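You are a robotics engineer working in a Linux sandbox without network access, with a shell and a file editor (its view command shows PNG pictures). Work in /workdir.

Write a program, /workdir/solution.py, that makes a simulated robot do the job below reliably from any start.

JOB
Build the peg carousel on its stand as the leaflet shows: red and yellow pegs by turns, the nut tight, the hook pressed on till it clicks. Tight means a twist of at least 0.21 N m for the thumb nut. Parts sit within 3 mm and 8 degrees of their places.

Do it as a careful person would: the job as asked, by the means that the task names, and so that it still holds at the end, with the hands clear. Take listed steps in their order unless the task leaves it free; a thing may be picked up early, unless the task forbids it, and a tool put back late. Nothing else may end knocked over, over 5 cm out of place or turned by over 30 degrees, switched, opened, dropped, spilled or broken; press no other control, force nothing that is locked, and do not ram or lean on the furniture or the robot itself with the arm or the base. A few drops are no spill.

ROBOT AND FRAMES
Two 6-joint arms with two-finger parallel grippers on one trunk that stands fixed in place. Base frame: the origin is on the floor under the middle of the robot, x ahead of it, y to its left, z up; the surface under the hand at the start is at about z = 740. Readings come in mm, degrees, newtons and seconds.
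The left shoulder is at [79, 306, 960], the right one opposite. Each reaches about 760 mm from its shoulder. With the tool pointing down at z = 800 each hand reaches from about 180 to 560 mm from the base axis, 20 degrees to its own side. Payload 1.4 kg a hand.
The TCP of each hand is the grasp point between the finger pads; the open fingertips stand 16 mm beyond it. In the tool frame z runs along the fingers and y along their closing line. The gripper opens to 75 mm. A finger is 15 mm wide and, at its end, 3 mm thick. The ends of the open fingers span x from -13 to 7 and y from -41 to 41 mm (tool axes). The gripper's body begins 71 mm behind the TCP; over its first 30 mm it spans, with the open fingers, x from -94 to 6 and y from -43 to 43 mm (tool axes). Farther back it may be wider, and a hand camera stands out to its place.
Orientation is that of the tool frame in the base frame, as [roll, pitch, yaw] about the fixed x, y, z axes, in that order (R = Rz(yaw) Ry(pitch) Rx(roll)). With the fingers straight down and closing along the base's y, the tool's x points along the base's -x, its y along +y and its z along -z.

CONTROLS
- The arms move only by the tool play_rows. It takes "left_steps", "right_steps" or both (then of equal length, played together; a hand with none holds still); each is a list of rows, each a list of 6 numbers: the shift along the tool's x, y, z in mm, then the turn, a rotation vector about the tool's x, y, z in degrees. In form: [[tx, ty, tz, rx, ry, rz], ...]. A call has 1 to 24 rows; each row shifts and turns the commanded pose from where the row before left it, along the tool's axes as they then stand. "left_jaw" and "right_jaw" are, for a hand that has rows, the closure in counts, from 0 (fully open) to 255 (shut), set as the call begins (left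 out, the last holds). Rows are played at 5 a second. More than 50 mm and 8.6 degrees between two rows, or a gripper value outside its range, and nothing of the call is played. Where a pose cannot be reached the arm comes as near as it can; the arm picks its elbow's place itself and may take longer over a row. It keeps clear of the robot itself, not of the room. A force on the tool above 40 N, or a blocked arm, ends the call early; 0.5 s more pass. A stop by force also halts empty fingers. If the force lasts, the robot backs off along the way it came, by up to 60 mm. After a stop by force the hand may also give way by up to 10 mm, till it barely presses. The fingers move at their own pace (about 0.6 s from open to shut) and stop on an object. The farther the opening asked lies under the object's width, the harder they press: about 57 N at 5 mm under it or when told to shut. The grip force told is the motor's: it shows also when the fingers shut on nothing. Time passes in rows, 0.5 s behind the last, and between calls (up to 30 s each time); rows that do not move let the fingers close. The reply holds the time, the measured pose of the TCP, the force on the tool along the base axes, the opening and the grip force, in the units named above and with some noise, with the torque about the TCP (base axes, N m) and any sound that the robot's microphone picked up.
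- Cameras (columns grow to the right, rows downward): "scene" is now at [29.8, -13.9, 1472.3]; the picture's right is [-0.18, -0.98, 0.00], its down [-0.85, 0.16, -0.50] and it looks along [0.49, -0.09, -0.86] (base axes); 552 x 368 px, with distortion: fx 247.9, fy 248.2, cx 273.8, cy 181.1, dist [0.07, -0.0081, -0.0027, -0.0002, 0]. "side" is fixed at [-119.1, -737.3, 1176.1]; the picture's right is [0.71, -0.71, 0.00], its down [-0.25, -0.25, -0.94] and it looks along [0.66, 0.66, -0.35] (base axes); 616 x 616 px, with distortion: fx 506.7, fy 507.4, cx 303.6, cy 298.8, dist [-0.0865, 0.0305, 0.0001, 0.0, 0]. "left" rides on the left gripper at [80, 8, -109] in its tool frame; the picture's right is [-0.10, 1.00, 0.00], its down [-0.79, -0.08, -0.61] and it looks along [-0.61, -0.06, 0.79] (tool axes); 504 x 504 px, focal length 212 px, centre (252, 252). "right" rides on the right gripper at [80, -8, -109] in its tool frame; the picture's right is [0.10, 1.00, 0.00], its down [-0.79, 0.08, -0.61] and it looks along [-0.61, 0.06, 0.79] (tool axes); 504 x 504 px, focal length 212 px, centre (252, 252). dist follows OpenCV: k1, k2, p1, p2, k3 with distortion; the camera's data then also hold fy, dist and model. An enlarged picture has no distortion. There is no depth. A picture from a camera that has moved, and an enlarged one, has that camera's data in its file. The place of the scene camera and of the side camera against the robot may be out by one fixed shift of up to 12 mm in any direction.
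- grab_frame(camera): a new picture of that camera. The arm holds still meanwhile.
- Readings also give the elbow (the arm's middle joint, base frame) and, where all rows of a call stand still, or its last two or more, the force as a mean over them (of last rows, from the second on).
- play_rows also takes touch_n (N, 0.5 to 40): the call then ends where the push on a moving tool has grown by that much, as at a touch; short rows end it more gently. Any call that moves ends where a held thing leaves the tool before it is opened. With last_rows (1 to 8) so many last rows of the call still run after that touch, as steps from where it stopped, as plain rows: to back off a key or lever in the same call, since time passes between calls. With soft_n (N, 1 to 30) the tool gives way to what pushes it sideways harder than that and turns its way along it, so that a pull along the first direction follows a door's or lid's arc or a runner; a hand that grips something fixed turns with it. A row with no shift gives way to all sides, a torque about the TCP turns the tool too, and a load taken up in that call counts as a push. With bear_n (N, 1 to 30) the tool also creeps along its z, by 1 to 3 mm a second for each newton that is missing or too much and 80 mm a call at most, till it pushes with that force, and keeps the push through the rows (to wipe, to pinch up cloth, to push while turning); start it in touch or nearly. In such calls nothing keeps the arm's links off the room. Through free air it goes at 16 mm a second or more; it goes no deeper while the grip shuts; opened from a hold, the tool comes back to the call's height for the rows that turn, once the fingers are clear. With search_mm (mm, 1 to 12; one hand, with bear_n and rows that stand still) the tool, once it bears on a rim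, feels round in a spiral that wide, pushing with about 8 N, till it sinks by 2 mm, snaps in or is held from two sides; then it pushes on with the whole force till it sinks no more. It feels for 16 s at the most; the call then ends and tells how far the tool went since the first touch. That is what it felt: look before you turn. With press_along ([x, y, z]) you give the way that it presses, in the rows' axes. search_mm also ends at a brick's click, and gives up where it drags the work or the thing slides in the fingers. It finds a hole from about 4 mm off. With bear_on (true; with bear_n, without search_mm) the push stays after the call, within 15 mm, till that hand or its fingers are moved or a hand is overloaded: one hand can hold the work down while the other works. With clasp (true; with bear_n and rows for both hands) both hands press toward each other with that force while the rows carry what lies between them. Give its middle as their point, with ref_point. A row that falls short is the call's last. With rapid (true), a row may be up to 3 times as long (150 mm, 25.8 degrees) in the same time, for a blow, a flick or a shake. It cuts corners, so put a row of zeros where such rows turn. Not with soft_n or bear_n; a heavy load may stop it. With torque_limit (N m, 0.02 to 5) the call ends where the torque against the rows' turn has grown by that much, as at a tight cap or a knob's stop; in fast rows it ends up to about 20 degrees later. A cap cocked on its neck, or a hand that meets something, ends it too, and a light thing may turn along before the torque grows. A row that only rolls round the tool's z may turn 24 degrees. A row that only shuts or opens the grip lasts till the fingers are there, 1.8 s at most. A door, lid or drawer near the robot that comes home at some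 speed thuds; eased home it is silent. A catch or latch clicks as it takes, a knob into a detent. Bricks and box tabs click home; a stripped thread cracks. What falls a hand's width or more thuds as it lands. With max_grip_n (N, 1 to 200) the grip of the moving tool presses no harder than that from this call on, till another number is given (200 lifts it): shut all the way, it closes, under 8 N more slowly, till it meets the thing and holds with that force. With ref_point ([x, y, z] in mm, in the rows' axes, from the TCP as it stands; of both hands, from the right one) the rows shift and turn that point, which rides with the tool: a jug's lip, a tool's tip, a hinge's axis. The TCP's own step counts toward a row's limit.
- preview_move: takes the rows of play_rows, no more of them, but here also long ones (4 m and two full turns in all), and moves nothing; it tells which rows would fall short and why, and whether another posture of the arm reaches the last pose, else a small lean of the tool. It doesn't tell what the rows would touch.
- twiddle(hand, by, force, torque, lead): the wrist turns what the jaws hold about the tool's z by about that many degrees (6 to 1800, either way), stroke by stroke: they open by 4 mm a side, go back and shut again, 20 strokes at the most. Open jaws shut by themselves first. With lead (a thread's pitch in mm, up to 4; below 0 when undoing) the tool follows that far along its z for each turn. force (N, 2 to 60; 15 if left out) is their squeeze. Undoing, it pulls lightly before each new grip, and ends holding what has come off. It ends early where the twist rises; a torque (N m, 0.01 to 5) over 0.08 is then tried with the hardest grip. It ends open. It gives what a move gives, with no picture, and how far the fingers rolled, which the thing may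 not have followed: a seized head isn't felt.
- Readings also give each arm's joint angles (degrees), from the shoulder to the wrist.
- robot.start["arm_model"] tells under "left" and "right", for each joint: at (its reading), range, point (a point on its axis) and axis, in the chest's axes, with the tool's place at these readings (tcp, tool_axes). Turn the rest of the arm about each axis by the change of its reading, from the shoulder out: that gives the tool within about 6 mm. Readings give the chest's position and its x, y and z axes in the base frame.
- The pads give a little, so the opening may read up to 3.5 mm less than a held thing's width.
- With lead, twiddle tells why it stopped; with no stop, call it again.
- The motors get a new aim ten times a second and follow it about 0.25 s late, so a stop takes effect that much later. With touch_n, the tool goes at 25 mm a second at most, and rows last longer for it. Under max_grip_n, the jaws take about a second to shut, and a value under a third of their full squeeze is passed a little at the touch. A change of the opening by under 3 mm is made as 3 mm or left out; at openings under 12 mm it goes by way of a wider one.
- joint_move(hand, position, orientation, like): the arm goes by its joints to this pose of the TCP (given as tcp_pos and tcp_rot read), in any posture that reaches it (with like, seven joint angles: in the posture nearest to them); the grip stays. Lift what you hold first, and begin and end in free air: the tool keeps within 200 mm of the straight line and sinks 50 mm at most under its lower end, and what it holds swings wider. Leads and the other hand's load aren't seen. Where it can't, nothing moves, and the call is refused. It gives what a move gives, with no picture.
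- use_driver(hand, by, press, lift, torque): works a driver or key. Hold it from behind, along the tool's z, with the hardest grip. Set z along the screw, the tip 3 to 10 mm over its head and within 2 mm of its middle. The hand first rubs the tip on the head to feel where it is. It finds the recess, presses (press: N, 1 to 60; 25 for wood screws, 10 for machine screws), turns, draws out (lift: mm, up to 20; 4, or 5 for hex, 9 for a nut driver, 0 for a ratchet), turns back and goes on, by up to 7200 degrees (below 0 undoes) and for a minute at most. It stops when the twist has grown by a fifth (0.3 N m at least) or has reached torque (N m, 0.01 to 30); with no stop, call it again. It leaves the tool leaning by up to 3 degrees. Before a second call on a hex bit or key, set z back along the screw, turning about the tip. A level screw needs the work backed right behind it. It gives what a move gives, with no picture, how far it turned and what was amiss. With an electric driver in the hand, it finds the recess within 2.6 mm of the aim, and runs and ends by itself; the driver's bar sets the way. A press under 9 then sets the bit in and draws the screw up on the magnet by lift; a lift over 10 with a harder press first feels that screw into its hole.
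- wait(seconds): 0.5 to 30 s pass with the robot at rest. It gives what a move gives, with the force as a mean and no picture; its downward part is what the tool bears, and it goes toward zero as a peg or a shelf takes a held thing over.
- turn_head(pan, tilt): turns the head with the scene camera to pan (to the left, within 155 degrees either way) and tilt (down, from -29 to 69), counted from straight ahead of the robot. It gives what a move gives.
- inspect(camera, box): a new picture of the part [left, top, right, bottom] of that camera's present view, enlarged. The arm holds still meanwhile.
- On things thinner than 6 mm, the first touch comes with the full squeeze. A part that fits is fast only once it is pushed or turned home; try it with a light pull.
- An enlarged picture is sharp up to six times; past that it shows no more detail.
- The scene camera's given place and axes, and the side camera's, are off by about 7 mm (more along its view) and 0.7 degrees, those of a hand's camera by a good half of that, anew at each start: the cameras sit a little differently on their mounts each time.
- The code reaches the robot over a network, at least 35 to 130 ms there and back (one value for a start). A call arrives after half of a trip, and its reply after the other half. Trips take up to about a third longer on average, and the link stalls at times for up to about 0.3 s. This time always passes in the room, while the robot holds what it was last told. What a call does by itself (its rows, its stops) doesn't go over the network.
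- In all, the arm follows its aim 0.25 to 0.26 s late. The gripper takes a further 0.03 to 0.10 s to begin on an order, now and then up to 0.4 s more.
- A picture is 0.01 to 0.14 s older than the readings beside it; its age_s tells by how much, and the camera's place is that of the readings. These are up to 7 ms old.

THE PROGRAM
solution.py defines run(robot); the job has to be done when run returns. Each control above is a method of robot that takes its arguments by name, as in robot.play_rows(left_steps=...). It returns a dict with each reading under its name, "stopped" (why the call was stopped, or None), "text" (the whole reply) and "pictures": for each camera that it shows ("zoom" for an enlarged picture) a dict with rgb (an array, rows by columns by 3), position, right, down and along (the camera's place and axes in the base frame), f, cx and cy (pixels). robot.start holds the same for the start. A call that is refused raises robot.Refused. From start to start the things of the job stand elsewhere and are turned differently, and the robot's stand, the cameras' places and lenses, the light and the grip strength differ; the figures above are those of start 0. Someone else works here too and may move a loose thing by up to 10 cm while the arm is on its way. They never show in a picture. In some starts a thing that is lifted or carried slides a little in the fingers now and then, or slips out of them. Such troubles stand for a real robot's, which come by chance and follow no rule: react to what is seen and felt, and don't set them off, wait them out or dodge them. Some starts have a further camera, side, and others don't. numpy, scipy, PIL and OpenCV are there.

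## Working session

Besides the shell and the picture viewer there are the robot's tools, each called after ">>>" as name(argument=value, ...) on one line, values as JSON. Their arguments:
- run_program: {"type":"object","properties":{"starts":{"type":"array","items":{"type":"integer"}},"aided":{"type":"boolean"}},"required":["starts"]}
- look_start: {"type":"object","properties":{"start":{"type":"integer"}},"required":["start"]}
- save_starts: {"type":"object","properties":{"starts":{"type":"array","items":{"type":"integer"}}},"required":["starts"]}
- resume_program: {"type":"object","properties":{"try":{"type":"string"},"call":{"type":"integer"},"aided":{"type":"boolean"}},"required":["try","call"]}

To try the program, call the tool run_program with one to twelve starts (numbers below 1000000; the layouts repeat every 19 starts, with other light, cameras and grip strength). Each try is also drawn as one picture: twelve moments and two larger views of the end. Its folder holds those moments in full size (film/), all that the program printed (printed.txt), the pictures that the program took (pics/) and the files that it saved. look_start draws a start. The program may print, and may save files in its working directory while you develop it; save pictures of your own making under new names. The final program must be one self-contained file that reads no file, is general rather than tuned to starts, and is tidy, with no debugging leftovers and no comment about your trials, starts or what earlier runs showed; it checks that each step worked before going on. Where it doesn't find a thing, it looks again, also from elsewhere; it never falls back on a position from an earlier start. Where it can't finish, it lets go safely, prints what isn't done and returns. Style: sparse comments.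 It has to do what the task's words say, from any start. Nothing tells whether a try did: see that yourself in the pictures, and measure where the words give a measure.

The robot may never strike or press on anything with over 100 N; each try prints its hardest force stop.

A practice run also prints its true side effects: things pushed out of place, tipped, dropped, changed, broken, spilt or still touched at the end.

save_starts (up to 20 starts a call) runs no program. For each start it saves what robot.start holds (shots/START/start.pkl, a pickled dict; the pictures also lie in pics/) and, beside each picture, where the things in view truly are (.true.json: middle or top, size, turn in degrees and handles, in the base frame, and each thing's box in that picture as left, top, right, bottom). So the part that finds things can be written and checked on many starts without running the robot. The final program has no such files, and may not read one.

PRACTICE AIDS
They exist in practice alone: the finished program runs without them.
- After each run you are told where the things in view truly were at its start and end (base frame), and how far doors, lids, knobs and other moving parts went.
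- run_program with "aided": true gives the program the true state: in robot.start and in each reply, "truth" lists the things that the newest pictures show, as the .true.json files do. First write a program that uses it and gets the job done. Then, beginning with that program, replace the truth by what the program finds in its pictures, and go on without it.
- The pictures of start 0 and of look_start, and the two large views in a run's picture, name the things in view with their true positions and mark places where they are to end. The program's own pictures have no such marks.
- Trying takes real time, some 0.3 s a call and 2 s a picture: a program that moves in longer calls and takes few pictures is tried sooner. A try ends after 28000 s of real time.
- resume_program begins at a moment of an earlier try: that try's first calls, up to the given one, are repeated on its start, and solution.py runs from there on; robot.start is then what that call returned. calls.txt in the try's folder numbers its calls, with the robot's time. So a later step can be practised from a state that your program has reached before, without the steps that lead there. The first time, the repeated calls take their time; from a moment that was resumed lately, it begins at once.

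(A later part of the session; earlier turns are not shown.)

```bash
cd /workdir; cat src/l_job.py src/m_run.py src/g_room.py src/h_plan.py
```

```text
# ---------------------------------------------------------------- the job

class Builder(Fitter):
    """Decides what to do next, till the carousel stands."""

    def open_places(self, kinds):
        filled = [p.place for p in self.world.parts]
        return [place for kind in kinds for place in PLACES[kind] if place not in filled]

    def seats(self, part):
        """The open seats for a part. The far arms go in first, as the near ones would be in the hand's way."""
        places = self.open_places([part.kind])
        if part.kind == 'arm':
            places = [p for p in places if abs(wrap(p[1])) == min(abs(wrap(a)) for _, a in places)]
        return [(place, T) for place in places for T in PLACES[part.kind][place]]

    def plan(self, part, aside=False, holder=None):
        goals = np.array([self.seat(*seat) for seat in self.seats(part)])
        t = time.process_time()  #DBG
        leg = Route(self.planner, part, goals, holder).first_leg(aside)
        note('plan', part.kind, 'held' if holder else part.centre.round(), 'aside' * aside, leg.hand, leg.action, '%.1f' % leg.cost, 'cpu %.1f' % (time.process_time() - t))  #DBG
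        return leg

    def lay(self, arm, target):
        """Put the held part on the mat or hang it in the rack. Returns whether it was let go."""
        if arm.held.kind in PEGS and hanging(target):
            return self.fit(arm, None, target, 0.0)
        self.put_down(arm, target)
        return True

    def move(self, part, leg, aside=False):
        """Take a part up and bring it to its place, or to a spot from where it gets there more easily."""
        if not self.pick(part, leg):
            return
        arm = self.arms[leg.hand]
        for _ in range(5):
            leg = self.plan(part, aside, arm)
            if leg.cost == NEVER or leg.action == 'take':
                break
            if leg.action == 'pass':
                arm = self.hand_over(arm, leg)
            elif self.lay(arm, leg.target) if leg.action == 'stop' else self.fit(arm, *self.seats(part)[leg.target], leg.detail):
                return
        raise Trouble(f'no way on with a {part.kind}')

    def perched(self, part):
        """Whether a peg hangs by a corner of its head on the outside of the rack, from where it may fall."""
        x, y, z = part.centre
        return part.kind in PEGS and 35 < z < 42 and 8 < min(abs(x - slot) for slot in RACK_X) < 27 and RACK_Y[0] - 12 < y < RACK_Y[1] + 12

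    def shut_in(self, part):
        """Whether the growing carousel would make a part hard to get at."""
        if np.hypot(*part.centre[:2]) > 260:
            return False
        cloud = self.world.cloud(part)
        later = self.planner.takes(part, np.r_[cloud, CAROUSELS[part.kind]]).min()
        return later > 3.2 and later > self.planner.takes(part, cloud).min() + 1.0

    def make_room(self):
        """Move a part that is badly off where it is. Returns whether there was one."""
        loose = sorted((p for p in self.world.loose() if p.moves < 3), key=lambda p: p.centre[0])
        for part in itertools.chain(filter(self.perched, loose), filter(self.shut_in, loose)):
            leg = self.plan(part, part.kind != 'arm')
            if leg.cost < NEVER:
                self.move(part, leg, part.kind != 'arm')
                return True
        return False

    def free(self, part):
        """Help a part that can't be taken: put a neighbour aside or slide it. Returns whether anything was tried."""
        near = [p for p in self.world.loose() if p is not part and np.linalg.norm(p.centre - part.centre) < 170]
        near.sort(key=lambda p: np.linalg.norm(p.centre - part.centre))
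        for n, other in enumerate(near[:4]):
            if self.planner.takes(part, self.world.cloud(part, *near[:n + 1])).min() < NEVER:
                leg = self.plan(other, aside=True)
                if leg.cost < NEVER:
                    self.move(other, leg, aside=True)
                    return True
        way = plan_slide(self.planner, part)
        if way:
            self.slide(part, *way)
        return bool(way)

    def step(self):
        """The kinds of part whose turn it is, or None."""
        slack = [p.kind for p in self.world.parts if p.place and p.kind in ('nut', 'hook') and not p.fast]
        return next((step for step in STEPS if self.open_places(step) or step[0] in slack), None)

    def advance(self, step):
        """Do the next thing for a step."""
        if not self.open_places(step):
            part = next(p for p in self.world.parts if p.kind in step and p.place)
            if part.kind == 'nut':
                return self.tighten(part)
            part.place = None
        if step == STEPS[0] and self.make_room():
            return
        due = [p for p in self.world.loose() if p.kind in step and self.open_places([p.kind])]
        if not due:
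            raise Trouble(f'no {step[0]} is seen')
        due.sort(key=lambda p: self.planner.takes(p, self.world.cloud(p)).min())
        best = (Leg(), None)
        for part in due:
            best = min(best, (self.plan(part), part), key=lambda b: b[0].cost)
            if best[0].cost < 3.5:
                break
        if best[1]:
            self.move(best[1], best[0])
        elif not any(self.free(part) for part in due):
            raise Trouble(f'a {due[0].kind} is out of reach')

    def clear(self):
        """Get the hands free and away from the work."""
        for arm in self.arms.values():
            if arm.held and arm.width < 3:
                arm.held = None
            if self.room(arm, arm.q[None])[0] < 10:
                if arm.held:
                    arm.line(shifted(arm.tool(), 25 * EZ), step=4)
                else:
                    arm.jaw(min(arm.width + 9, 75))
                    arm.line(backed(arm.tool(), 40), step=5)
        for arm in self.arms.values():
            if arm.held:
                leg = self.plan(arm.held, True, arm)
                if not self.lay(arm, leg.target if leg.action == 'stop' else arm.held.lay):
                    raise Trouble('a part could not be put down')

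    def undone(self):
        if self.world is None:
            return ['nothing is built']
        missing = [f'{len(self.open_places([kind]))} x {kind} not in place' for kind in SHAPES if self.open_places([kind])]
        return missing + [f'{p.kind} not fast' for p in self.world.parts if p.kind in ('nut', 'hook') and p.place and not p.fast]

    def build(self):
        """Work till a look at the whole shows the job done."""
        troubles, troubled, checked = 0, False, STEPS[0]
        for _ in range(150):
            save_state(self)  #DBG
            try:
                step = self.step()
                if troubled or (step != checked and step in (STEPS[1], PEGS, None)):
                    self.clear()
                    self.survey()
                    troubled, checked = False, self.step()
                elif step:
                    self.advance(step)
                else:
                    return
            except (Trouble, self.rig.robot.Refused) as trouble:
                note('TROUBLE', trouble)  #DBG
                troubled, troubles = True, troubles + 1
                if troubles > 24:
                    raise
        raise Trouble('the work does not come to an end')

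    def leave(self):
        """Put down what is held and take the hands away, as far as that goes."""
        for _ in range(3 * bool(self.world)):
            with contextlib.suppress(Trouble, self.rig.robot.Refused):
                self.clear()
                for arm in self.arms.values():
                    self.park(arm)
                return


def run(robot):
    builder = Builder(robot)
    try:
        builder.begin()
        builder.build()
    except (Trouble, robot.Refused) as trouble:
        print('Giving up:', trouble)
        builder.leave()
    print('Not done: ' + ', '.join(builder.undone()) if builder.undone() else 'The carousel is built.')


# ---------------------------------------------------------------- room to move

class Field:
    """The distance to some convex pieces, kept on a grid."""

    def __init__(self, solids, step, reach=22.0):
        self.step = step
        self.low = np.min([s.low for s in solids], 0) - reach - step
        self.size = ((np.max([s.high for s in solids], 0) + reach + step - self.low) / step).astype(int) + 2
        self.grid = np.full(self.size, reach, np.float32)
        for s in solids:
            a, b = self.cell(s.low - reach), self.cell(s.high + reach) + 1
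            P = np.moveaxis(np.mgrid[a[0]:b[0], a[1]:b[1], a[2]:b[2]], 0, -1) * step + self.low
            outside = np.linalg.norm(P - np.clip(P, s.low, s.high), axis=-1)
            depth = np.array([s.depth(layer) for layer in P])
            part = self.grid[a[0]:b[0], a[1]:b[1], a[2]:b[2]]
            np.minimum(part, np.where(outside > 0, np.maximum(depth, outside), depth), out=part)
        self.grid[self.grid >= reach] = 99

    def cell(self, P):
        return np.clip((P - self.low.astype(np.float32)) / np.float32(self.step) + 0.5, 0, self.size - 1.0).astype(np.int32)

    def at(self, P):
        i = self.cell(P)
        return self.grid[i[..., 0], i[..., 1], i[..., 2]]


def skin(solids, spacing):
    """Points spread over the edges and faces of convex pieces."""
    edges, faces = [], []
    for s in solids:
        for i, j, *_ in s.edges:
            edges.append(np.linspace(s.points[i], s.points[j], int(np.linalg.norm(s.points[i] - s.points[j]) / spacing * 2) + 2))
        P = np.stack(np.meshgrid(*(np.arange(a + spacing / 2, b, 1.5 * spacing) for a, b in zip(s.low, s.high))), -1).reshape(-1, 3)
        out = P @ s.planes[:, :3].T + s.planes[:, 3]
        near = np.flatnonzero((out.max(1) < 0) & (out.max(1) > -1.5 * spacing))
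        faces.append(P[near] - out[near].max(1)[:, None] * s.planes[out[near].argmax(1), :3])
    P = np.concatenate([s.points for s in solids] + edges + faces)
    return P[np.unique(np.floor(P / spacing), axis=0, return_index=True)[1]]


FINGER_FIELD, BODY_FIELD = Field(FINGERS[1].solids, 1.0), Field(PALM.solids + CAMERA.solids, 3.0, 30.0)
SIGHT = Solid(np.r_[block((12, 18), (-5, 5), (-30, -22)), block((72, 78), (-5, 5), (-150, -105))], PLAIN)
SIGHT_FIELD = Field([SIGHT], 3.0, 6.0)
FIELDS = {kind: Field(shape.solids, 1.0, 16.0) for kind, shape in SHAPES.items()}
SKINS = {shape: skin(shape.solids, 3.5 if shape in (STAND, HUB) else 2.5) for shape in (STAND, HUB, *SHAPES.values())}
FINGER_SKIN, BODY_SKIN = skin(FINGERS[1].solids, 4.0), skin(PALM.solids + CAMERA.solids, 10.0)
FINGER_CORNERS, BODY_CORNERS = FINGERS[1].corners, np.r_[PALM.corners, CAMERA.corners]
PLATFORM = Solid(block((-100, 155), (-440, 440), (700, 895)), PLAIN)
BODY_MARGIN = 5.0


def both_fingers(P, opening):
    P = P + np.multiply.outer(np.asarray(opening, float) / 2, EY)[..., None, :]
    return np.concatenate([P, P * [1, -1, 1]], -2)


def least(field, T, cloud, corners, fold=None):
    """For each pose of a field, its least distance to a cloud of points (x, y, z, margin)."""
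    if not len(T):
        return np.zeros(0)
    span = apply(T, corners).reshape(-1, 3)
    cloud = cloud[((cloud[:, :3] > span.min(0) - 25) & (cloud[:, :3] < span.max(0) + 25)).all(1)].astype(np.float32)
    room, back = np.full(len(T), 99.0), inv(T).astype(np.float32)
    if len(cloud):
        chunk = max(1, 200000 // len(cloud))
        for n in range(0, len(T), chunk):
            P = cloud[:, :3] @ np.swapaxes(back[n:n + chunk, :3, :3], 1, 2) + back[n:n + chunk, None, :3, 3]
            if fold is not None:
                P[..., 1] = np.abs(P[..., 1]) - fold[n:n + chunk, None]
            room[n:n + chunk] = (field.at(P) - cloud[:, 3]).min(1)
    return room


def gripper_room(T, opening, cloud):
    """The gripper's least distance to a cloud, for each of its poses."""
    half = np.broadcast_to(np.asarray(opening, np.float32) / 2, len(T))
    return np.minimum(least(FINGER_FIELD, T, cloud, both_fingers(FINGER_CORNERS, 2 * half.max(initial=0)), half),
                      least(BODY_FIELD, T, cloud[::2], BODY_CORNERS) - BODY_MARGIN)


def part_room(kind, T, cloud):
    return least(FIELDS[kind], T, cloud, block(*zip(SHAPES[kind].low, SHAPES[kind].high)))


def floor_room(T, opening):
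    """The gripper's height over the mat or the table."""
    P = np.concatenate([apply(T, both_fingers(FINGER_CORNERS, np.broadcast_to(opening, len(T)))),
                        apply(T, BODY_CORNERS) - BODY_MARGIN * EZ], 1)
    return (P[..., 2] - floor_height(P)).min(1)


def marked(P, margin=0.0):
    return np.c_[P, np.full(len(P), margin)]


def cloud_of(bodies, margin=0.0):
    return marked(np.concatenate([apply(T, SKINS[shape]) for shape, T in bodies]), margin)


def gripper_cloud(T, opening):
    return np.r_[marked(apply(T, both_fingers(FINGER_SKIN, opening)), 1.0), marked(apply(T, BODY_SKIN), 5.0)]


class World:
    """What is known of the things on the table, in the kit frame."""

    def __init__(self, kit, clutter):
        self.parts, self.hub, self.kit = [], STILL.copy(), kit
        self.clutter = clutter + [Solid(apply(inv(kit), PLATFORM.points), PLAIN)]
        rim = np.concatenate([np.linspace(a, b, 120) for a, b in zip(*(np.roll(rectangle(MAT_X, MAT_Y, 0), n, 0) for n in (0, 1)))])
        self.fixed = np.r_[cloud_of([(STAND, STILL)]), marked(rim, -1.0), marked(skin(self.clutter, 12.0), 8.0)]

    def bodies(self, *without):
        return [(STAND, STILL), (HUB, self.hub)] + [p.body for p in self.parts if p not in without and p.T is not None]

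    def loose(self):
        return [p for p in self.parts if not p.place and p.T is not None]

    def built(self):
        return self.bodies(*self.loose())

    def cloud(self, *without):
        loose = [cloud_of([p.body], 0.0 if p.place else 1.5) for p in self.parts if p not in without and p.T is not None]
        return np.concatenate([self.fixed, cloud_of([(HUB, self.hub)])] + loose)

    def move_hub(self, T):
        for p in self.parts:
            if p.place:
                p.T = T @ inv(self.hub) @ p.T
        self.hub = T

    def wrist_room(self, hand, q):
        """The room that the wrist's motors and the forearm have from large things."""
        P = apply(inv(self.kit), link_points(hand, q)[..., [1, 2, 4], :].reshape(-1, 3))
        return np.min([s.depth(P) for s in self.clutter], 0).reshape(*q.shape[:-1], 3).min(-1) - 45


# ---------------------------------------------------------------- grasps and places

LOOK_BACK, NOTHING, NEVER = 55.0, np.zeros((0, 4)), np.inf
DOWN = np.diag([-1.0, 1, -1])
# A sure grasp will do to fit a part, an interim one only to move it, and in a rough one the part turns as the fingers close.
SURE, INTERIM, ROUGH = range(3)
PAD = np.stack(np.meshgrid(np.linspace(-1, 1, 9), np.linspace(-1, 1, 9)), -1).reshape(-1, 2)


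def grip_patches(kind):
    """Where a part can be pinched: middle, closing axis, width, long axis, half sizes, a good pad area, cost, grade."""
    around = rot(EZ, np.arange(0.0, 180, 15)) @ EX
    if kind == 'arm':
        return ([((x, 0, 5.8), axis, width, EX, (18, 5.2), 170, abs(x - 36) / 100, grade)
                 for x in (8, 24, 36, 48, 62) for axis, width, grade in ((EY, 12, SURE), (EZ, 11.6, INTERIM))]
                + [((94.5, 0, 4), EY, 21.6, EX, (13, 3.6), 110, 0.7, INTERIM), ((0, 0, -5.5), EX, 15.4, EY, (3.5, 4), 45, 1.2, INTERIM)]
                + [((94.5, y, 4), EZ, 8, EX, (13, 2.4), 55, 0.9, INTERIM) for y in (-8.4, 8.4)]
                + [((x, 0, 5.8), rot(EX, a) @ EY, 16.2, EX, (18, 1.5), 40, 1.0, ROUGH)
                   for x in (14, 36, 60) for a in (18, 28, 38, 52, 62, 72, -18, -28, -38, -52, -62, -72)])
    if kind == 'cover':
        return [((0, 0, 9.3), axis, 30, EZ, (6, 3), 55, 0, SURE) for axis in around]
    if kind == 'nut':
        return ([((0, 0, 5.4), axis, 29, EZ, (5.3, 3), 50, 0, SURE) for axis in around]
                + [((0, 0, 5.4), EZ, 10.7, EX, (10, 10), 100, 0.5, INTERIM)])
    if kind == 'hook':
        spokes = rot(EX, np.array([-12.5, 12.5, 37.5, 62.5, 87.5, 112.5, 137.5, 162.5, 187.5])) @ EY
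        return ([((0, 0, 9), axis, 20, EZ, (8.5, 3), 70, 0, SURE) for axis in around]
                + [((0, 0, 74), EX, 7.3, EY, (8, 3), 80, 0.3, SURE), ((0, 5, 34), EX, 7.3, EZ, (9, 4), 80, 0.6, SURE)]
                + [(55.1 * EZ + 19.4 * s, s, 7.6, np.cross(EX, s), (4, 2), 30, 0.9, INTERIM) for s in spokes]
                + [(55.1 * EZ, s, 46, np.cross(EX, s), (4, 2), 30, 0.8, INTERIM) for s in spokes[:2]])
    return [((0, 0, 7), EX, 17, EZ, (6, 9), 100, 0, SURE), ((0, 0, 7), EY, 21, EZ, (6, 7), 100, 0, SURE),
            ((0, 0, -16), EY, 10, EZ, (12, 8), 120, 0.4, INTERIM), ((0, 0, -36), EY, 10, EZ, (10, 6), 100, 0.5, INTERIM),
            ((0, 0, -16), EX, 17, EZ, (12, 5), 100, 0.5, INTERIM), ((0, 0, -32), EX, 16, EZ, (8, 5), 90, 0.7, INTERIM)]


def backed(T, distance):
    return shifted(T, -np.asarray(distance, float)[..., None] * T[..., :3, 2])


def unlike(poses, T):
    """How far each of some tool poses is from another; 1 is clearly another grasp."""
    turn = (3 - np.einsum('nij,ij->n', poses[:, :3, :3], T[:3, :3])) / 0.3
    return np.sqrt(np.maximum(turn, 0) + (np.linalg.norm(poses[:, :3, 3] - T[:3, 3], axis=1) / 18) ** 2)


class Grasps:
    """Tool poses in a part's frame, each with the part's width there, a cost for a poor hold and a grade."""

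    def __init__(self, T, width, cost, grade):
        self.T, self.width, self.cost, self.grade = T, width, cost, grade

    @classmethod
    def of(cls, kind):
        rows = []
        for middle, axis, width, long, half, good, cost, grade in grip_patches(kind):
            patch = middle + (PAD * half) @ [long, np.cross(axis, long)]
            for y in (axis, -axis):
                R = rot(y, np.arange(0, 360, 2.5 if kind == 'cover' else 7.5)) @ np.c_[np.cross(y, long), y, long]
                for depth in (1.5, 4.0, 7.0, 10.5):
                    T = pose(R, middle - R @ [1 - 0.3 * depth, 0, TIP - depth])
                    P = apply(inv(T), patch)
                    inside = np.minimum(np.minimum(TIP - P[..., 2], 7 - P[..., 0]), P[..., 0] + 5 + 0.87 * (TIP - P[..., 2]))
                    share = ramp(inside, -0.5, 1.5).mean(1) * 4 * half[0] * half[1] / good
                    costs = np.where(share > 0.35, cost + 3 * np.maximum(1 - share, 0) ** 2, NEVER)
                    rows.append((T, np.full(len(T), float(width)), costs, np.full(len(T), grade)))
        grasps = cls(*map(np.concatenate, zip(*rows)))
        grasps, own = grasps[np.isfinite(grasps.cost)], marked(SKINS[SHAPES[kind]][::2])
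        if kind == 'arm':
            own = np.r_[own, own[own[:, 0] > 79] - [4, 0, 0, 0]]
        for back, extra in ((0, 0), (0, 8), (20, 8), (40, 8)):
            grasps = grasps[gripper_room(backed(grasps.T, back), grasps.width + extra, own) > extra * 0.3 - 0.8]
        return grasps

    def __getitem__(self, k):
        return Grasps(self.T[k], self.width[k], self.cost[k], self.grade[k])

    def __len__(self):
        return len(self.cost)

    def with_grip(self, T, width, grade):
        """These grasps and, as the last, one as it has turned out."""
        return Grasps(np.r_[self.T, [T]], np.r_[self.width, width], np.r_[self.cost, 9.0], np.r_[self.grade, grade])

    def varied(self, costs, count):
        """Hands and grasps that are cheap and unlike each other."""
        costs = costs.copy()
        for _ in range(count):
            h, g = np.unravel_index(costs.argmin(), costs.shape)
            if not np.isfinite(costs[h, g]):
                return
            yield h, g
            costs[h, unlike(self.T, self.T[g]) < 1] = NEVER


GRASPS = {kind: Grasps.of(kind) for kind in SHAPES if kind != 'yellow'}
GRASPS['yellow'] = GRASPS['red']


def places(kind):
    """The places of a kind of part on the hub: a name and the poses that count as the same."""
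    def spun(p, step, phase=0):
        return pose(rot(EZ, np.arange(0.0, 360, step) + phase), p)

    if kind == 'arm':
        return {('arm', a): spun(rot(EZ, a) @ [SOCKET_RADIUS, 0, HUB_TOP], 360, a) for a in SPOKES}
    if kind in PEGS:
        return {(kind, a): spun(rot(EZ, a) @ [EYE_RADIUS, 0, HUB_TOP + 8], 180, a) for a in SPOKES[kind == 'yellow'::2]}
    return {(kind, 0): spun([0, 0, STACK[kind]], 20)}


PEGS = ('red', 'yellow')
STEPS = (('arm',), ('cover',), ('nut',), ('hook',), PEGS)
EYE_RADIUS, STACK = 122.7, {'cover': 73.1, 'nut': 88.4, 'hook': 101.3}
HOVER = {'arm': 22.0, 'red': 64.0, 'yellow': 64.0, 'cover': 50.0, 'nut': 35.0, 'hook': 26.0}
PLACES = {kind: places(kind) for kind in SHAPES}
# A peg may slide the last bit into its eye by itself.
DROPS = {kind: (0.0, 5.0, 11.0) if kind in PEGS else (0.0,) for kind in SHAPES}


def carousel(kind):
    """The cloud of what may be built by the time a kind of part has its turn."""
    last = next(n for n, step in enumerate(STEPS) if kind in step)
    kinds = [k for step in STEPS[:last + 1] for k in step if k != kind or len(PLACES[k]) > 1]
    return cloud_of([(SHAPES[k], poses[0]) for k in kinds for poses in PLACES[k].values()], 1.0)


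CAROUSELS = {kind: carousel(kind) for kind in SHAPES}
```

```bash
cd /workdir; cat src/h_route.py
```

```text
# ---------------------------------------------------------------- plans

HOP, PASS, DETOUR, HAND_GAP = 1.3, 1.4, 6.0, 5.0
OPENINGS = (20.0, 9.0)
COMPASS = rot(EZ, np.arange(0, 360, 22.5)) @ EX
EXITS = np.r_[[EZ], unit(COMPASS + 1.7 * EZ), unit(COMPASS + 0.7 * EZ), unit(COMPASS + 0.15 * EZ)]
STABLE = {'arm': [0], 'red': [1, 2], 'yellow': [1, 2], 'cover': [0], 'nut': [0], 'hook': [1, 2]}
SLOTS = np.array([pose(rot(EZ, yaw), [x, y, RACK_TOP]) for x in RACK_X for y in range(-330, -205, 15) for yaw in (90.0, 270.0)])


def hanging(T):
    return (np.abs(T[..., 2, 3] - RACK_TOP) < 3) & (T[..., 2, 2] > 0.9)


def steady(kind, T):
    """Whether a part stays as it is when it is let go on the mat."""
    return (T[..., 2, :3] @ np.array([rest[2, :3] for rest, _ in RESTS[kind]]).T).max(-1) > 0.99


class Leg:
    """What a hand does next with a part: fit it, stop with it on the mat, pass it on, or just take it and see."""

    def __init__(self, cost=NEVER, h=0, g=0, action='take', target=None, detail=None):
        self.cost, self.hand, self.g, self.action, self.target, self.detail = cost, HANDS[h], g, action, target, detail

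    def __lt__(self, other):
        return self.cost < other.cost


class Planner:
    """Judges tool poses by the arms' reach, by the room round them and by what has failed there."""

    def __init__(self, arms, world):
        self.arms, self.world, self.rng, self.failed = arms, world, np.random.default_rng(0), {hand: [] for hand in HANDS}

    def reach(self, hand, T, rise=0.0):
        """The cost of a hand's posture at tool poses, also when backed off and lifted."""
        cost = sum((1.2 * (unlike(T, X) < 1) for X in self.failed[hand]), np.zeros(len(T)))
        for X, weight in ((T, 1.0), (backed(T, LOOK_BACK), 0.2), (shifted(T, rise * EZ), 0.5)):
            k = np.flatnonzero(np.isfinite(cost))
            q, margin = self.arms[hand].joints(X[k])
            strain = 1.2 * np.exp(-np.maximum(margin, 0) / 8) + 0.5 * np.exp((26 - np.maximum(q[:, 2], 26)) / 20)
            cost[k] += np.where(margin > 2, weight * strain, NEVER)
            if X is T:
                cost += 0.1 * (q[:, 5] / 90) ** 2 + 0.6 * (1 + T[:, 2, 2])
                fine = np.isfinite(cost)
                cost[fine] += np.where(self.world.wrist_room(hand, q[fine]) > 10, 0, NEVER)
        return cost

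    def access(self, T, width, cloud):
        """The cost of the tight spots on the way to tool poses, and the opening to come with."""
        cost, opening = np.full(len(T), NEVER), width + OPENINGS[0]
        shut = np.minimum(gripper_room(T, width, cloud), 8.0)
        for extra, price in zip(OPENINGS, (0, 0.35)):
            room = np.minimum(floor_room(T, width + extra) * 2 + 1, shut)
            for back in (0, 8, 20, 36, LOOK_BACK):
                todo = np.flatnonzero((room > 1.2) & (cost > price + 0.1))
                if len(todo):
                    room[todo] = np.minimum(room[todo], gripper_room(backed(T[todo], back), width[todo] + extra, cloud))
            new = np.where((room > 1.2) & (cost > price + 0.1), price + 1.5 * ((8 - room) / 7) ** 2, NEVER)
            cost, opening = np.minimum(cost, new), np.where(new < cost, width + extra, opening)
        fine = np.flatnonzero(np.isfinite(cost))
        if len(fine):
            cost[fine] += 0.7 * (least(SIGHT_FIELD, T[fine], cloud[::2], SIGHT.points) < 0)
        return cost, opening

    def exits(self, part, cloud):
        """The shifts that take a lying part clear without catching on anything, the steepest first."""
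        steps, found = np.arange(0, 76, 5.0), []
        for way in EXITS:
            room = part_room(part.kind, shifted(np.array([part.T] * len(steps)), steps[:, None] * way), cloud)
            clear = (room > 8) & (steps >= 30)
            end = clear.argmax() if clear.any() else len(steps) - 1
            if room[:end + 1].min() > min(room[0], 1.0) - 1.7 and room[end] > 3:
                found.append(way * steps[end])
                if way[2] == 1 or len(found) == 4:
                    break
        return found

    def lifts(self, part, T, width, cloud):
        """For each tool pose, the shift that takes the part clear, or zeros."""
        lifts = np.zeros((len(T), 3))
        for way in self.exits(part, cloud):
            k = np.flatnonzero(~lifts.any(1))
            for share in (0.3, 0.6, 1.0):
                k = k[gripper_room(shifted(T[k], share * way), width[k], cloud) > 0.5]
            lifts[k] = way
        return lifts

    def takes(self, part, cloud):
        """For each hand and grasp, the cost of taking a part up."""
        grasps = GRASPS[part.kind]
        cost = Stops(self, grasps, part.T[None], 30, cloud).checked(0) + grasps.cost
        g = np.flatnonzero(np.isfinite(cost).any(0))
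        cost[:, g[~self.lifts(part, part.T @ grasps.T[g], grasps.width[g], cloud).any(1)]] = NEVER
        return cost

    def spots(self, part, rests, cloud, count=100):
        """Free places on the mat or in the rack where a part may be put down, and a cost for each."""
        rng, n = self.rng, 1500
        T = pose(rot(EZ, rng.uniform(0, 360, n)), np.c_[rng.uniform(-170, 110, n), rng.uniform(-370, 370, n), np.zeros(n)])
        T = T @ np.array(rests)[np.arange(n) % len(rests)]
        T = np.concatenate([part.spots[~hanging(part.spots)], T])
        P = apply(T, block(*zip(part.shape.low, part.shape.high)))
        T = T[(floor_height(P - 8 * EX) == 0).all(1) & (floor_height(P) == 0).all(1) & (np.linalg.norm(P[..., :2], axis=2).min(1) > 105)]
        T = T[part_room(part.kind, T, cloud) > 12][:count]
        others = [p for p in self.world.loose() if p is not part]
        if part.kind in PEGS:
            T = np.r_[SLOTS[part_room(part.kind, SLOTS, cloud_of([(HUB, STILL)] + [p.body for p in others])) > 10], T]
        apart = np.linalg.norm(apply(T, part.shape.centre)[:, None] - np.array([p.centre for p in others] + [ORIGIN]), axis=2)
        crowd = np.exp(-(apart / 70) ** 2).sum(1)
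        return T, np.where(hanging(T), 0.3 * crowd, 1.5 * crowd + 2.0 * ~steady(part.kind, T))

    def meeting(self, left, right, cloud):
        """The cost and the pose of a part in the air at which both hands have it by these grasps."""
        wrists = unit(apply(left, -TOOL_OFFSET) - apply(right, -TOOL_OFFSET))
        ways = [unit([x, 1, z]) for x in (-0.5, 0, 0.5) for z in (-0.45, 0, 0.45)]
        R = np.concatenate([rot(way, np.arange(0.0, 360, 15)) @ swing(wrists, way) for way in ways])
        middle = apply(inv(self.world.kit), ORIGIN)[1]
        spots = np.array([[x, middle + y, z] for x in (-135, -70) for y in (-70, 0, 70) for z in (120, 170, 235)])
        X = pose(R, spots[:, None] - R @ (left[:3, 3] + right[:3, 3]) / 2).reshape(-1, 4, 4)
        cost = 0.3 * self.reach('left', X @ left) + 0.3 * self.reach('right', X @ right) + np.repeat(spots[:, 2] - 120, len(R)) / 250
        best = np.argsort(cost)[:150]
        best = best[np.isfinite(cost[best])]
        for T in (left, backed(left, LOOK_BACK), right, backed(right, LOOK_BACK)):
            best = best[np.minimum(gripper_room(X[best] @ T, 50, cloud), floor_room(X[best] @ T, 50)) > 16]
        return (cost[best[0]], X[best[0]]) if len(best) else (NEVER, None)


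class Stops:
    """The cost of each hand and grasp at some poses of a part. Obstacles are looked at only when asked for."""

    def __init__(self, planner, grasps, poses, rise, cloud, wanted=True):
        self.planner, self.grasps, self.poses, self.cloud = planner, grasps, poses, cloud
        self.cost = np.full((len(poses), 2, len(grasps)), NEVER, np.float32)
        self.known = np.zeros((len(poses), len(grasps)), bool)
        n, g = np.nonzero((poses[:, 2, :3] @ grasps.T[:, :3, 2].T < -0.15) & wanted)
        T = poses[n] @ grasps.T[g]
        for h, hand in enumerate(HANDS):
            self.cost[n, h, g] = planner.reach(hand, T, np.broadcast_to(rise, (len(poses), 1))[n])
        n, g = np.nonzero(np.isfinite(self.cost).any(1))
        low = floor_room(poses[n] @ grasps.T[g], grasps.width[g] + OPENINGS[1]) < 0.1
        self.cost[n[low], :, g[low]] = NEVER

    def check(self, n, g):
        n, g = np.unique(np.c_[n, g][~self.known[n, g]], axis=0).T
        if len(n):
            self.cost[n, :, g] += self.planner.access(self.poses[n] @ self.grasps.T[g], self.grasps.width[g], self.cloud)[0][:, None]
            self.known[n, g] = True

    def checked(self, n):
        g = np.flatnonzero(np.isfinite(self.cost[n]).any(0))
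        self.check(np.full(len(g), n), g)
        return self.cost[n]

    def best(self, start):
        """The least total cost, with its pose, hand and grasp."""
        for _ in range(30):
            total = (self.cost + start).ravel()
            order = np.flatnonzero(np.isfinite(total))
            if not len(order):
                break
            order = order[np.argsort(total[order])]
            n, h, g = np.unravel_index(order, self.cost.shape)
            done = self.known[n, g]
            k = done.argmax()
            if done[k] and total[order[k]] < total[order[0]] + 0.15:
                return total[order[k]], n[k], h[k], g[k]
            self.check(n[~done][:80], g[~done][:80])
        total = np.where(self.known[:, None], self.cost + start, NEVER)
        return (total.min(), *np.unravel_index(total.argmin(), total.shape))


class Route:
    """The ways of taking a part, lying or held, to one of some goal poses."""

    def __init__(self, planner, part, goals, holder=None):
        self.planner, self.part, self.goals, self.grasps = planner, part, goals, GRASPS[part.kind]
        self.cloud = planner.world.cloud(part)
        if holder:
            self.grasps = self.grasps.with_grip(holder.grip, holder.width, holder.grade)
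            start = np.full((2, len(self.grasps)), NEVER)
            start[HANDS.index(holder.hand), -1] = 0
        else:
            start = planner.takes(part, self.cloud)
        rough = np.where(self.grasps.grade == ROUGH, start, NEVER)
        self.unsure = Leg(rough.min() + HOP + 2.2, *np.unravel_index(rough.argmin(), rough.shape))
        self.start = np.where(self.grasps.grade == ROUGH, NEVER, start)
        self.end, self.backs, self.hop = None, {}, HOP + 0.25 * max(part.moves - bool(holder), 0)

    def first_leg(self, aside=False):
        """The first leg of the cheapest way. A part that goes aside is only put down where it can be had later."""
        if not np.isfinite(self.start).any():
            return self.unsure
        part = self.part
        if aside:
            self.cloud = np.r_[self.cloud, CAROUSELS[part.kind]]
        drops = np.tile(DROPS[part.kind], len(self.goals))[:, None]
        goals = shifted(np.repeat(self.goals, len(DROPS[part.kind]), 0), drops * EZ)
        self.end = Stops(self.planner, self.grasps, goals, HOVER[part.kind] - drops, self.planner.world.cloud(part), self.grasps.grade == SURE)
        self.end.cost += drops[..., None] / 25
        if aside:
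            return min(self.by_stop(NEVER, 0.0), self.unsure)
        cost, n, h, g = self.end.best(self.start)
        best = Leg(cost, h, g, 'fit', n // len(DROPS[part.kind]), drops[n, 0])
        if best.cost > self.start.min() + self.hop + 0.6:
            best = min(best, self.by_stop(best.cost, 0.8))
        if best.cost > self.start.min() + PASS + 0.9 and part.kind not in ('nut', 'cover'):
            best = min(best, self.by_passing(best.cost))
        return min(best, self.unsure)

    def by_stop(self, limit, rack_cost):
        grasps, start, part = self.grasps, self.start, self.part
        rests = [RESTS[part.kind][n][0] for n in STABLE[part.kind]]
        if part.kind == 'arm':
            rests.append(max((T for T, _ in RESTS['arm']), key=lambda T: T[2, :3] @ part.lay[2, :3]))
        if part.T is None and not steady(part.kind, part.lay):
            rests.append(resting(part.kind, part.lay[:3, :3]))
        spots, crowding = self.planner.spots(part, rests, self.cloud)
        crowding += rack_cost * hanging(spots)
        detour = DETOUR * (1 + hanging(spots) * (rack_cost > 0))
        onward = self.end.cost.min(0) + grasps.cost
        sparse = (np.arange(len(grasps)) % 3 == 0) & (grasps.cost < 1.2) & (grasps.grade != ROUGH)
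        wanted = np.isfinite(start).any(0) & (start.min(0) < start.min() + 2) | np.isfinite(onward).any(0) & sparse
        middle = Stops(self.planner, grasps, spots, np.where(hanging(spots), HOVER['red'], 30)[:, None], self.cloud, wanted)
        bound = (middle.cost + start).min((1, 2)) + self.hop + crowding
        bound += np.minimum((middle.cost + onward).min((1, 2)), detour + middle.cost.min((1, 2)))
        best, order = Leg(limit), np.argsort(bound)
        for s in np.r_[order[hanging(spots[order])][:4], order[~hanging(spots[order])][:10]]:
            if bound[s] < best.cost - 0.1:
                there = middle.checked(s)
                h, g = np.unravel_index((start + there).argmin(), there.shape)
                cost = start[h, g] + there[h, g] + self.hop + crowding[s] + min(self.end.best(there + grasps.cost)[0], detour[s] + there.min())
                best = min(best, Leg(cost, h, g, 'stop', spots[s]))
        if best.action != 'stop':
            return Leg()
        part.spots = np.r_[[best.target], part.spots[:3]]
        return best

    def beside(self, g, wanted):
        """The cost of each wanted grasp while the other hand has the part by grasp g."""
        grasps, T = self.grasps, self.grasps.T[g]
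        cost = np.full(len(grasps), NEVER)
        k = np.flatnonzero(wanted & (grasps.cost < 1.2) & (grasps.grade != ROUGH) & (grasps.T[:, :3, 2] @ T[:3, 2] < 0.45))
        k = k[::len(k) // 400 + 1]
        cloud = np.r_[gripper_cloud(T, grasps.width[g] + 6), gripper_cloud(backed(T, 25), grasps.width[g] + 12)[::3]]
        room = np.full(len(k), HAND_GAP + 10)
        for back in (0, 20, 45):
            todo = room > HAND_GAP
            room[todo] = np.minimum(room[todo], gripper_room(backed(grasps.T[k[todo]], back), grasps.width[k[todo]] + 14, cloud))
        cost[k] = np.where(room > HAND_GAP, grasps.cost[k] + ((HAND_GAP + 10 - room) / 10) ** 2, NEVER)
        return cost

    def handed_back(self, h):
        """For each grasp of the other hand, the cost of passing the part to hand h and fitting it."""
        if h not in self.backs:
            grasps, mine = self.grasps, np.arange(2)[:, None] == h
            ends = grasps.varied(np.where(mine, self.end.cost.min(0) + grasps.cost, NEVER), 4)
            self.backs[h] = PASS + np.min([self.beside(g, True) + self.end.best(
                np.where(mine & (unlike(grasps.T, grasps.T[g]) < 0.5), grasps.cost, NEVER))[0] for _, g in ends], 0)
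        return self.backs[h]

    def laid_down(self):
        """For each grasp, about the cost of laying the part down, taking it anew and fitting it."""
        grasps, flat = self.grasps, False
        for n in STABLE[self.part.kind]:
            T = RESTS[self.part.kind][n][0] @ grasps.T
            flat |= (T[:, 2, 2] < -0.8) & (floor_room(T, grasps.width + OPENINGS[1]) > 1)
        return np.where(flat, self.end.best(np.where(flat, grasps.cost, NEVER))[0] + self.hop + 1.5 + DETOUR * self.part.passed, NEVER)

    def by_passing(self, limit):
        """Hand the part over. The other hand then fits it, lays it down or hands it back."""
        grasps, best = self.grasps, Leg(limit)
        onward, laid = self.end.cost.min(0), self.laid_down()
        for h, g in grasps.varied(self.start, 7):
            base, there = self.start[h, g] + PASS, np.full(onward.shape, NEVER)
            for then, least_cost in (('fit', onward[1 - h].min()), ('lay', laid.min()), ('pass', PASS + onward[h].min())):
                if base + least_cost > best.cost - 0.4:
                    continue
                rest = np.where(np.isfinite(onward[1 - h]), 0, NEVER) if then == 'fit' else laid if then == 'lay' else self.handed_back(h)
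                there[1 - h] = self.beside(g, np.isfinite(rest)) + rest
                for _ in range(4):
                    cost, taker = self.end.best(there)[::3] if then == 'fit' else (there.min(), there[1 - h].argmin())
                    if base + cost >= best.cost:
                        break
                    effort, X = self.planner.meeting(*grasps.T[[g, taker] if h == 0 else [taker, g]], self.cloud)
                    best = min(best, Leg(base + cost + effort, h, g, 'pass', X, taker))
                    if effort < 0.8:
                        break
                    there[:, unlike(grasps.T, grasps.T[taker]) < 1] = NEVER
        return best if best.action == 'pass' else Leg()


# ---------------------------------------------------------------- sliding a part that can't be grasped

RUN_UP = 6.0
TIPS = both_fingers(rectangle((-5, 7), (0, 2.8), TIP), 0)
LEANS = np.array([rot(EZ, way) @ rot(EY, -tilt) @ DOWN @ rot(EZ, roll) for tilt in (0, 14, 28, 42, 52, 59)
                  for way in range(0, 360 if tilt else 1, 15) for roll in range(0, 360, 30 if tilt else 15)])


def strokes(part):
    """Yields a point for the fingertips, a way, and the part's pose after each 5 mm of that way.

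    The cover is drawn along by its top, any other part is pushed from behind."""
    P = apply(part.T, SKINS[part.shape])
    middle, inertia = P.mean(0), P[:, :2].var(0).sum()
    for way in COMPASS:
        if part.kind == 'cover':
            for touch in apply(part.T, np.r_[circle(10.5, 15.3, 4), circle(32, 3.2, 6)]):
                yield touch, way, shifted(np.array([part.T] * 27), np.arange(27)[:, None] * 5 * way)
            continue
        for aside in np.array([0, -1, 1, -2, 2, -3, 3, -4.5, 4.5, -6, 6]) * np.sqrt(inertia) / 4:
            near = P[np.abs((P - middle) @ np.cross(EZ, way) - aside) < 4]
            if len(near):
                touch, poses = middle + aside * np.cross(EZ, way) + ((near - middle) @ way).min() * way, [part.T]
                touch[2] = max(near[:, 2].min() + 1, floor_height(touch - RUN_UP * way) + 2.5, floor_height(touch) + 2.5)
                while len(poses) < 23 and gap(poses[-1], part.T)[1] < 80:
                    at, centre = apply(poses[-1] @ inv(part.T), np.array([touch, middle]))
                    lever = (at - centre) * [1, 1, 0]
                    turn = np.degrees(np.cross(lever, 5 * way)[2] / (inertia + lever @ lever))
                    poses.append(shifted(turned(poses[-1], rot(EZ, turn), at), 5 * way))
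                yield touch, way, np.array(poses)


def finger_stroke(planner, part, touch, way, length, cloud):
    """The cheapest way for shut fingers to make a stroke: the cost, the hand and its pose at the first touch."""
    pushing = part.kind != 'cover'
    tips = TIPS @ np.swapaxes(LEANS, 1, 2)
    share = np.exp(tips @ (way * pushing - EZ) / 1.5)[..., None]
    T = pose(LEANS, touch - np.c_[((share * tips).sum(1) / share.sum(1))[:, :2], tips[..., 2].min(1)])
    start, end = shifted(T, -RUN_UP * way if pushing else 3 * EZ), shifted(T, way * length)
    cost = np.array([planner.reach(hand, start, 20) + 0.5 * planner.reach(hand, end, 20) for hand in HANDS])
    k = np.flatnonzero(np.isfinite(cost).any(0))
    for back in (0, 15):
        k = k[gripper_room(backed(start[k], back), 0, cloud_of([part.body])) > 1.0]
    room = np.full(len(T), 8.0)
    for X in ([backed(X, back) for back in (0, 15, 35, LOOK_BACK) for X in (start, end)]
              + [shifted(T, way * d) for d in np.arange(0, length, 7.0)]):
        if len(k):
            room[k] = np.minimum(room[k], np.minimum(gripper_room(X[k], 0, cloud), 4 * floor_room(X[k], 0)))
            k = k[room[k] > 2]
    if not len(k):
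        return NEVER, None, None
    cost = cost[:, k] + (8 - room[k]) / 6
    h, n = np.unravel_index(cost.argmin(), cost.shape)
    return cost[h, n], HANDS[h], T[k[n]]


def plan_slide(planner, part):
    """How to slide a part to where it can be grasped: a hand, its pose at the first touch and a shift; or None."""
    cloud, own = planner.world.cloud(part), SKINS[part.shape][::3]
    snug = min(part_room(part.kind, part.T[None], cloud)[0], 2)
    options, ends, costs = [], [], []
    for touch, way, poses in strokes(part):
        P = apply(poses, own)
        height = (P[..., 2] - floor_height(P)).min(1)
        inside = (P[..., :2] > [MAT_X[0] - 5, WORK_Y[0] + 20]).all((1, 2)) & (P[..., :2] < [WORK_X[1], WORK_Y[1] - 20]).all((1, 2))
        rub = snug - part_room(part.kind, poses, cloud)
        for n in {min(n, len(poses) - 1) for n in (4, 7, 11, 18, 26)}:
            if inside[n] and height[:n + 1].min() > min(height[0], 0) - 2:
                options.append((touch, way, 5.0 * n))
                ends.append(poses[n])
                costs.append(n / 30 + gap(poses[n], part.T)[1] / 60 + 3.0 * (rub[:n + 1].max() > 1.5))
    grasps = GRASPS[part.kind]
    grasps = grasps[planner.rng.permutation(len(grasps))[:800]]
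    stops = Stops(planner, grasps, np.array(ends), 30, np.r_[cloud, CAROUSELS[part.kind]])
    worth = grasps.cost + 2.0 * (grasps.grade == ROUGH)
    shoulders = apply(inv(planner.world.kit), np.array(list(ARM_BASE.values())))
    far = np.linalg.norm(apply(np.array(ends), part.shape.centre)[:, None, :2] - shoulders[:, :2], axis=2).min(1)
    hopeless = DETOUR + np.abs(far - 450) / 50 - np.array([length for *_, length in options]) / 100
    bound = costs + np.minimum((stops.cost + worth).min((1, 2)), hopeless)
    best = (NEVER, None)
    for s in np.argsort(bound):
        if bound[s] > best[0] - 0.5:
            break
        cost = costs[s] + min((stops.checked(s) + worth).min(), hopeless[s])
        if cost < best[0] - 0.5:
            touch, way, length = options[s]
            effort, hand, T = finger_stroke(planner, part, touch, way, length, cloud)
            best = min(best, (cost + effort, (hand, T, way * length)), key=lambda b: b[0])
    note('slide', part.kind, '%.1f' % best[0], best[1] and (best[1][0], best[1][1][:3, 2], apply(inv(part.T) @ best[1][1], TIP * EZ), best[1][2]))  #DBG
    return best[1]
```

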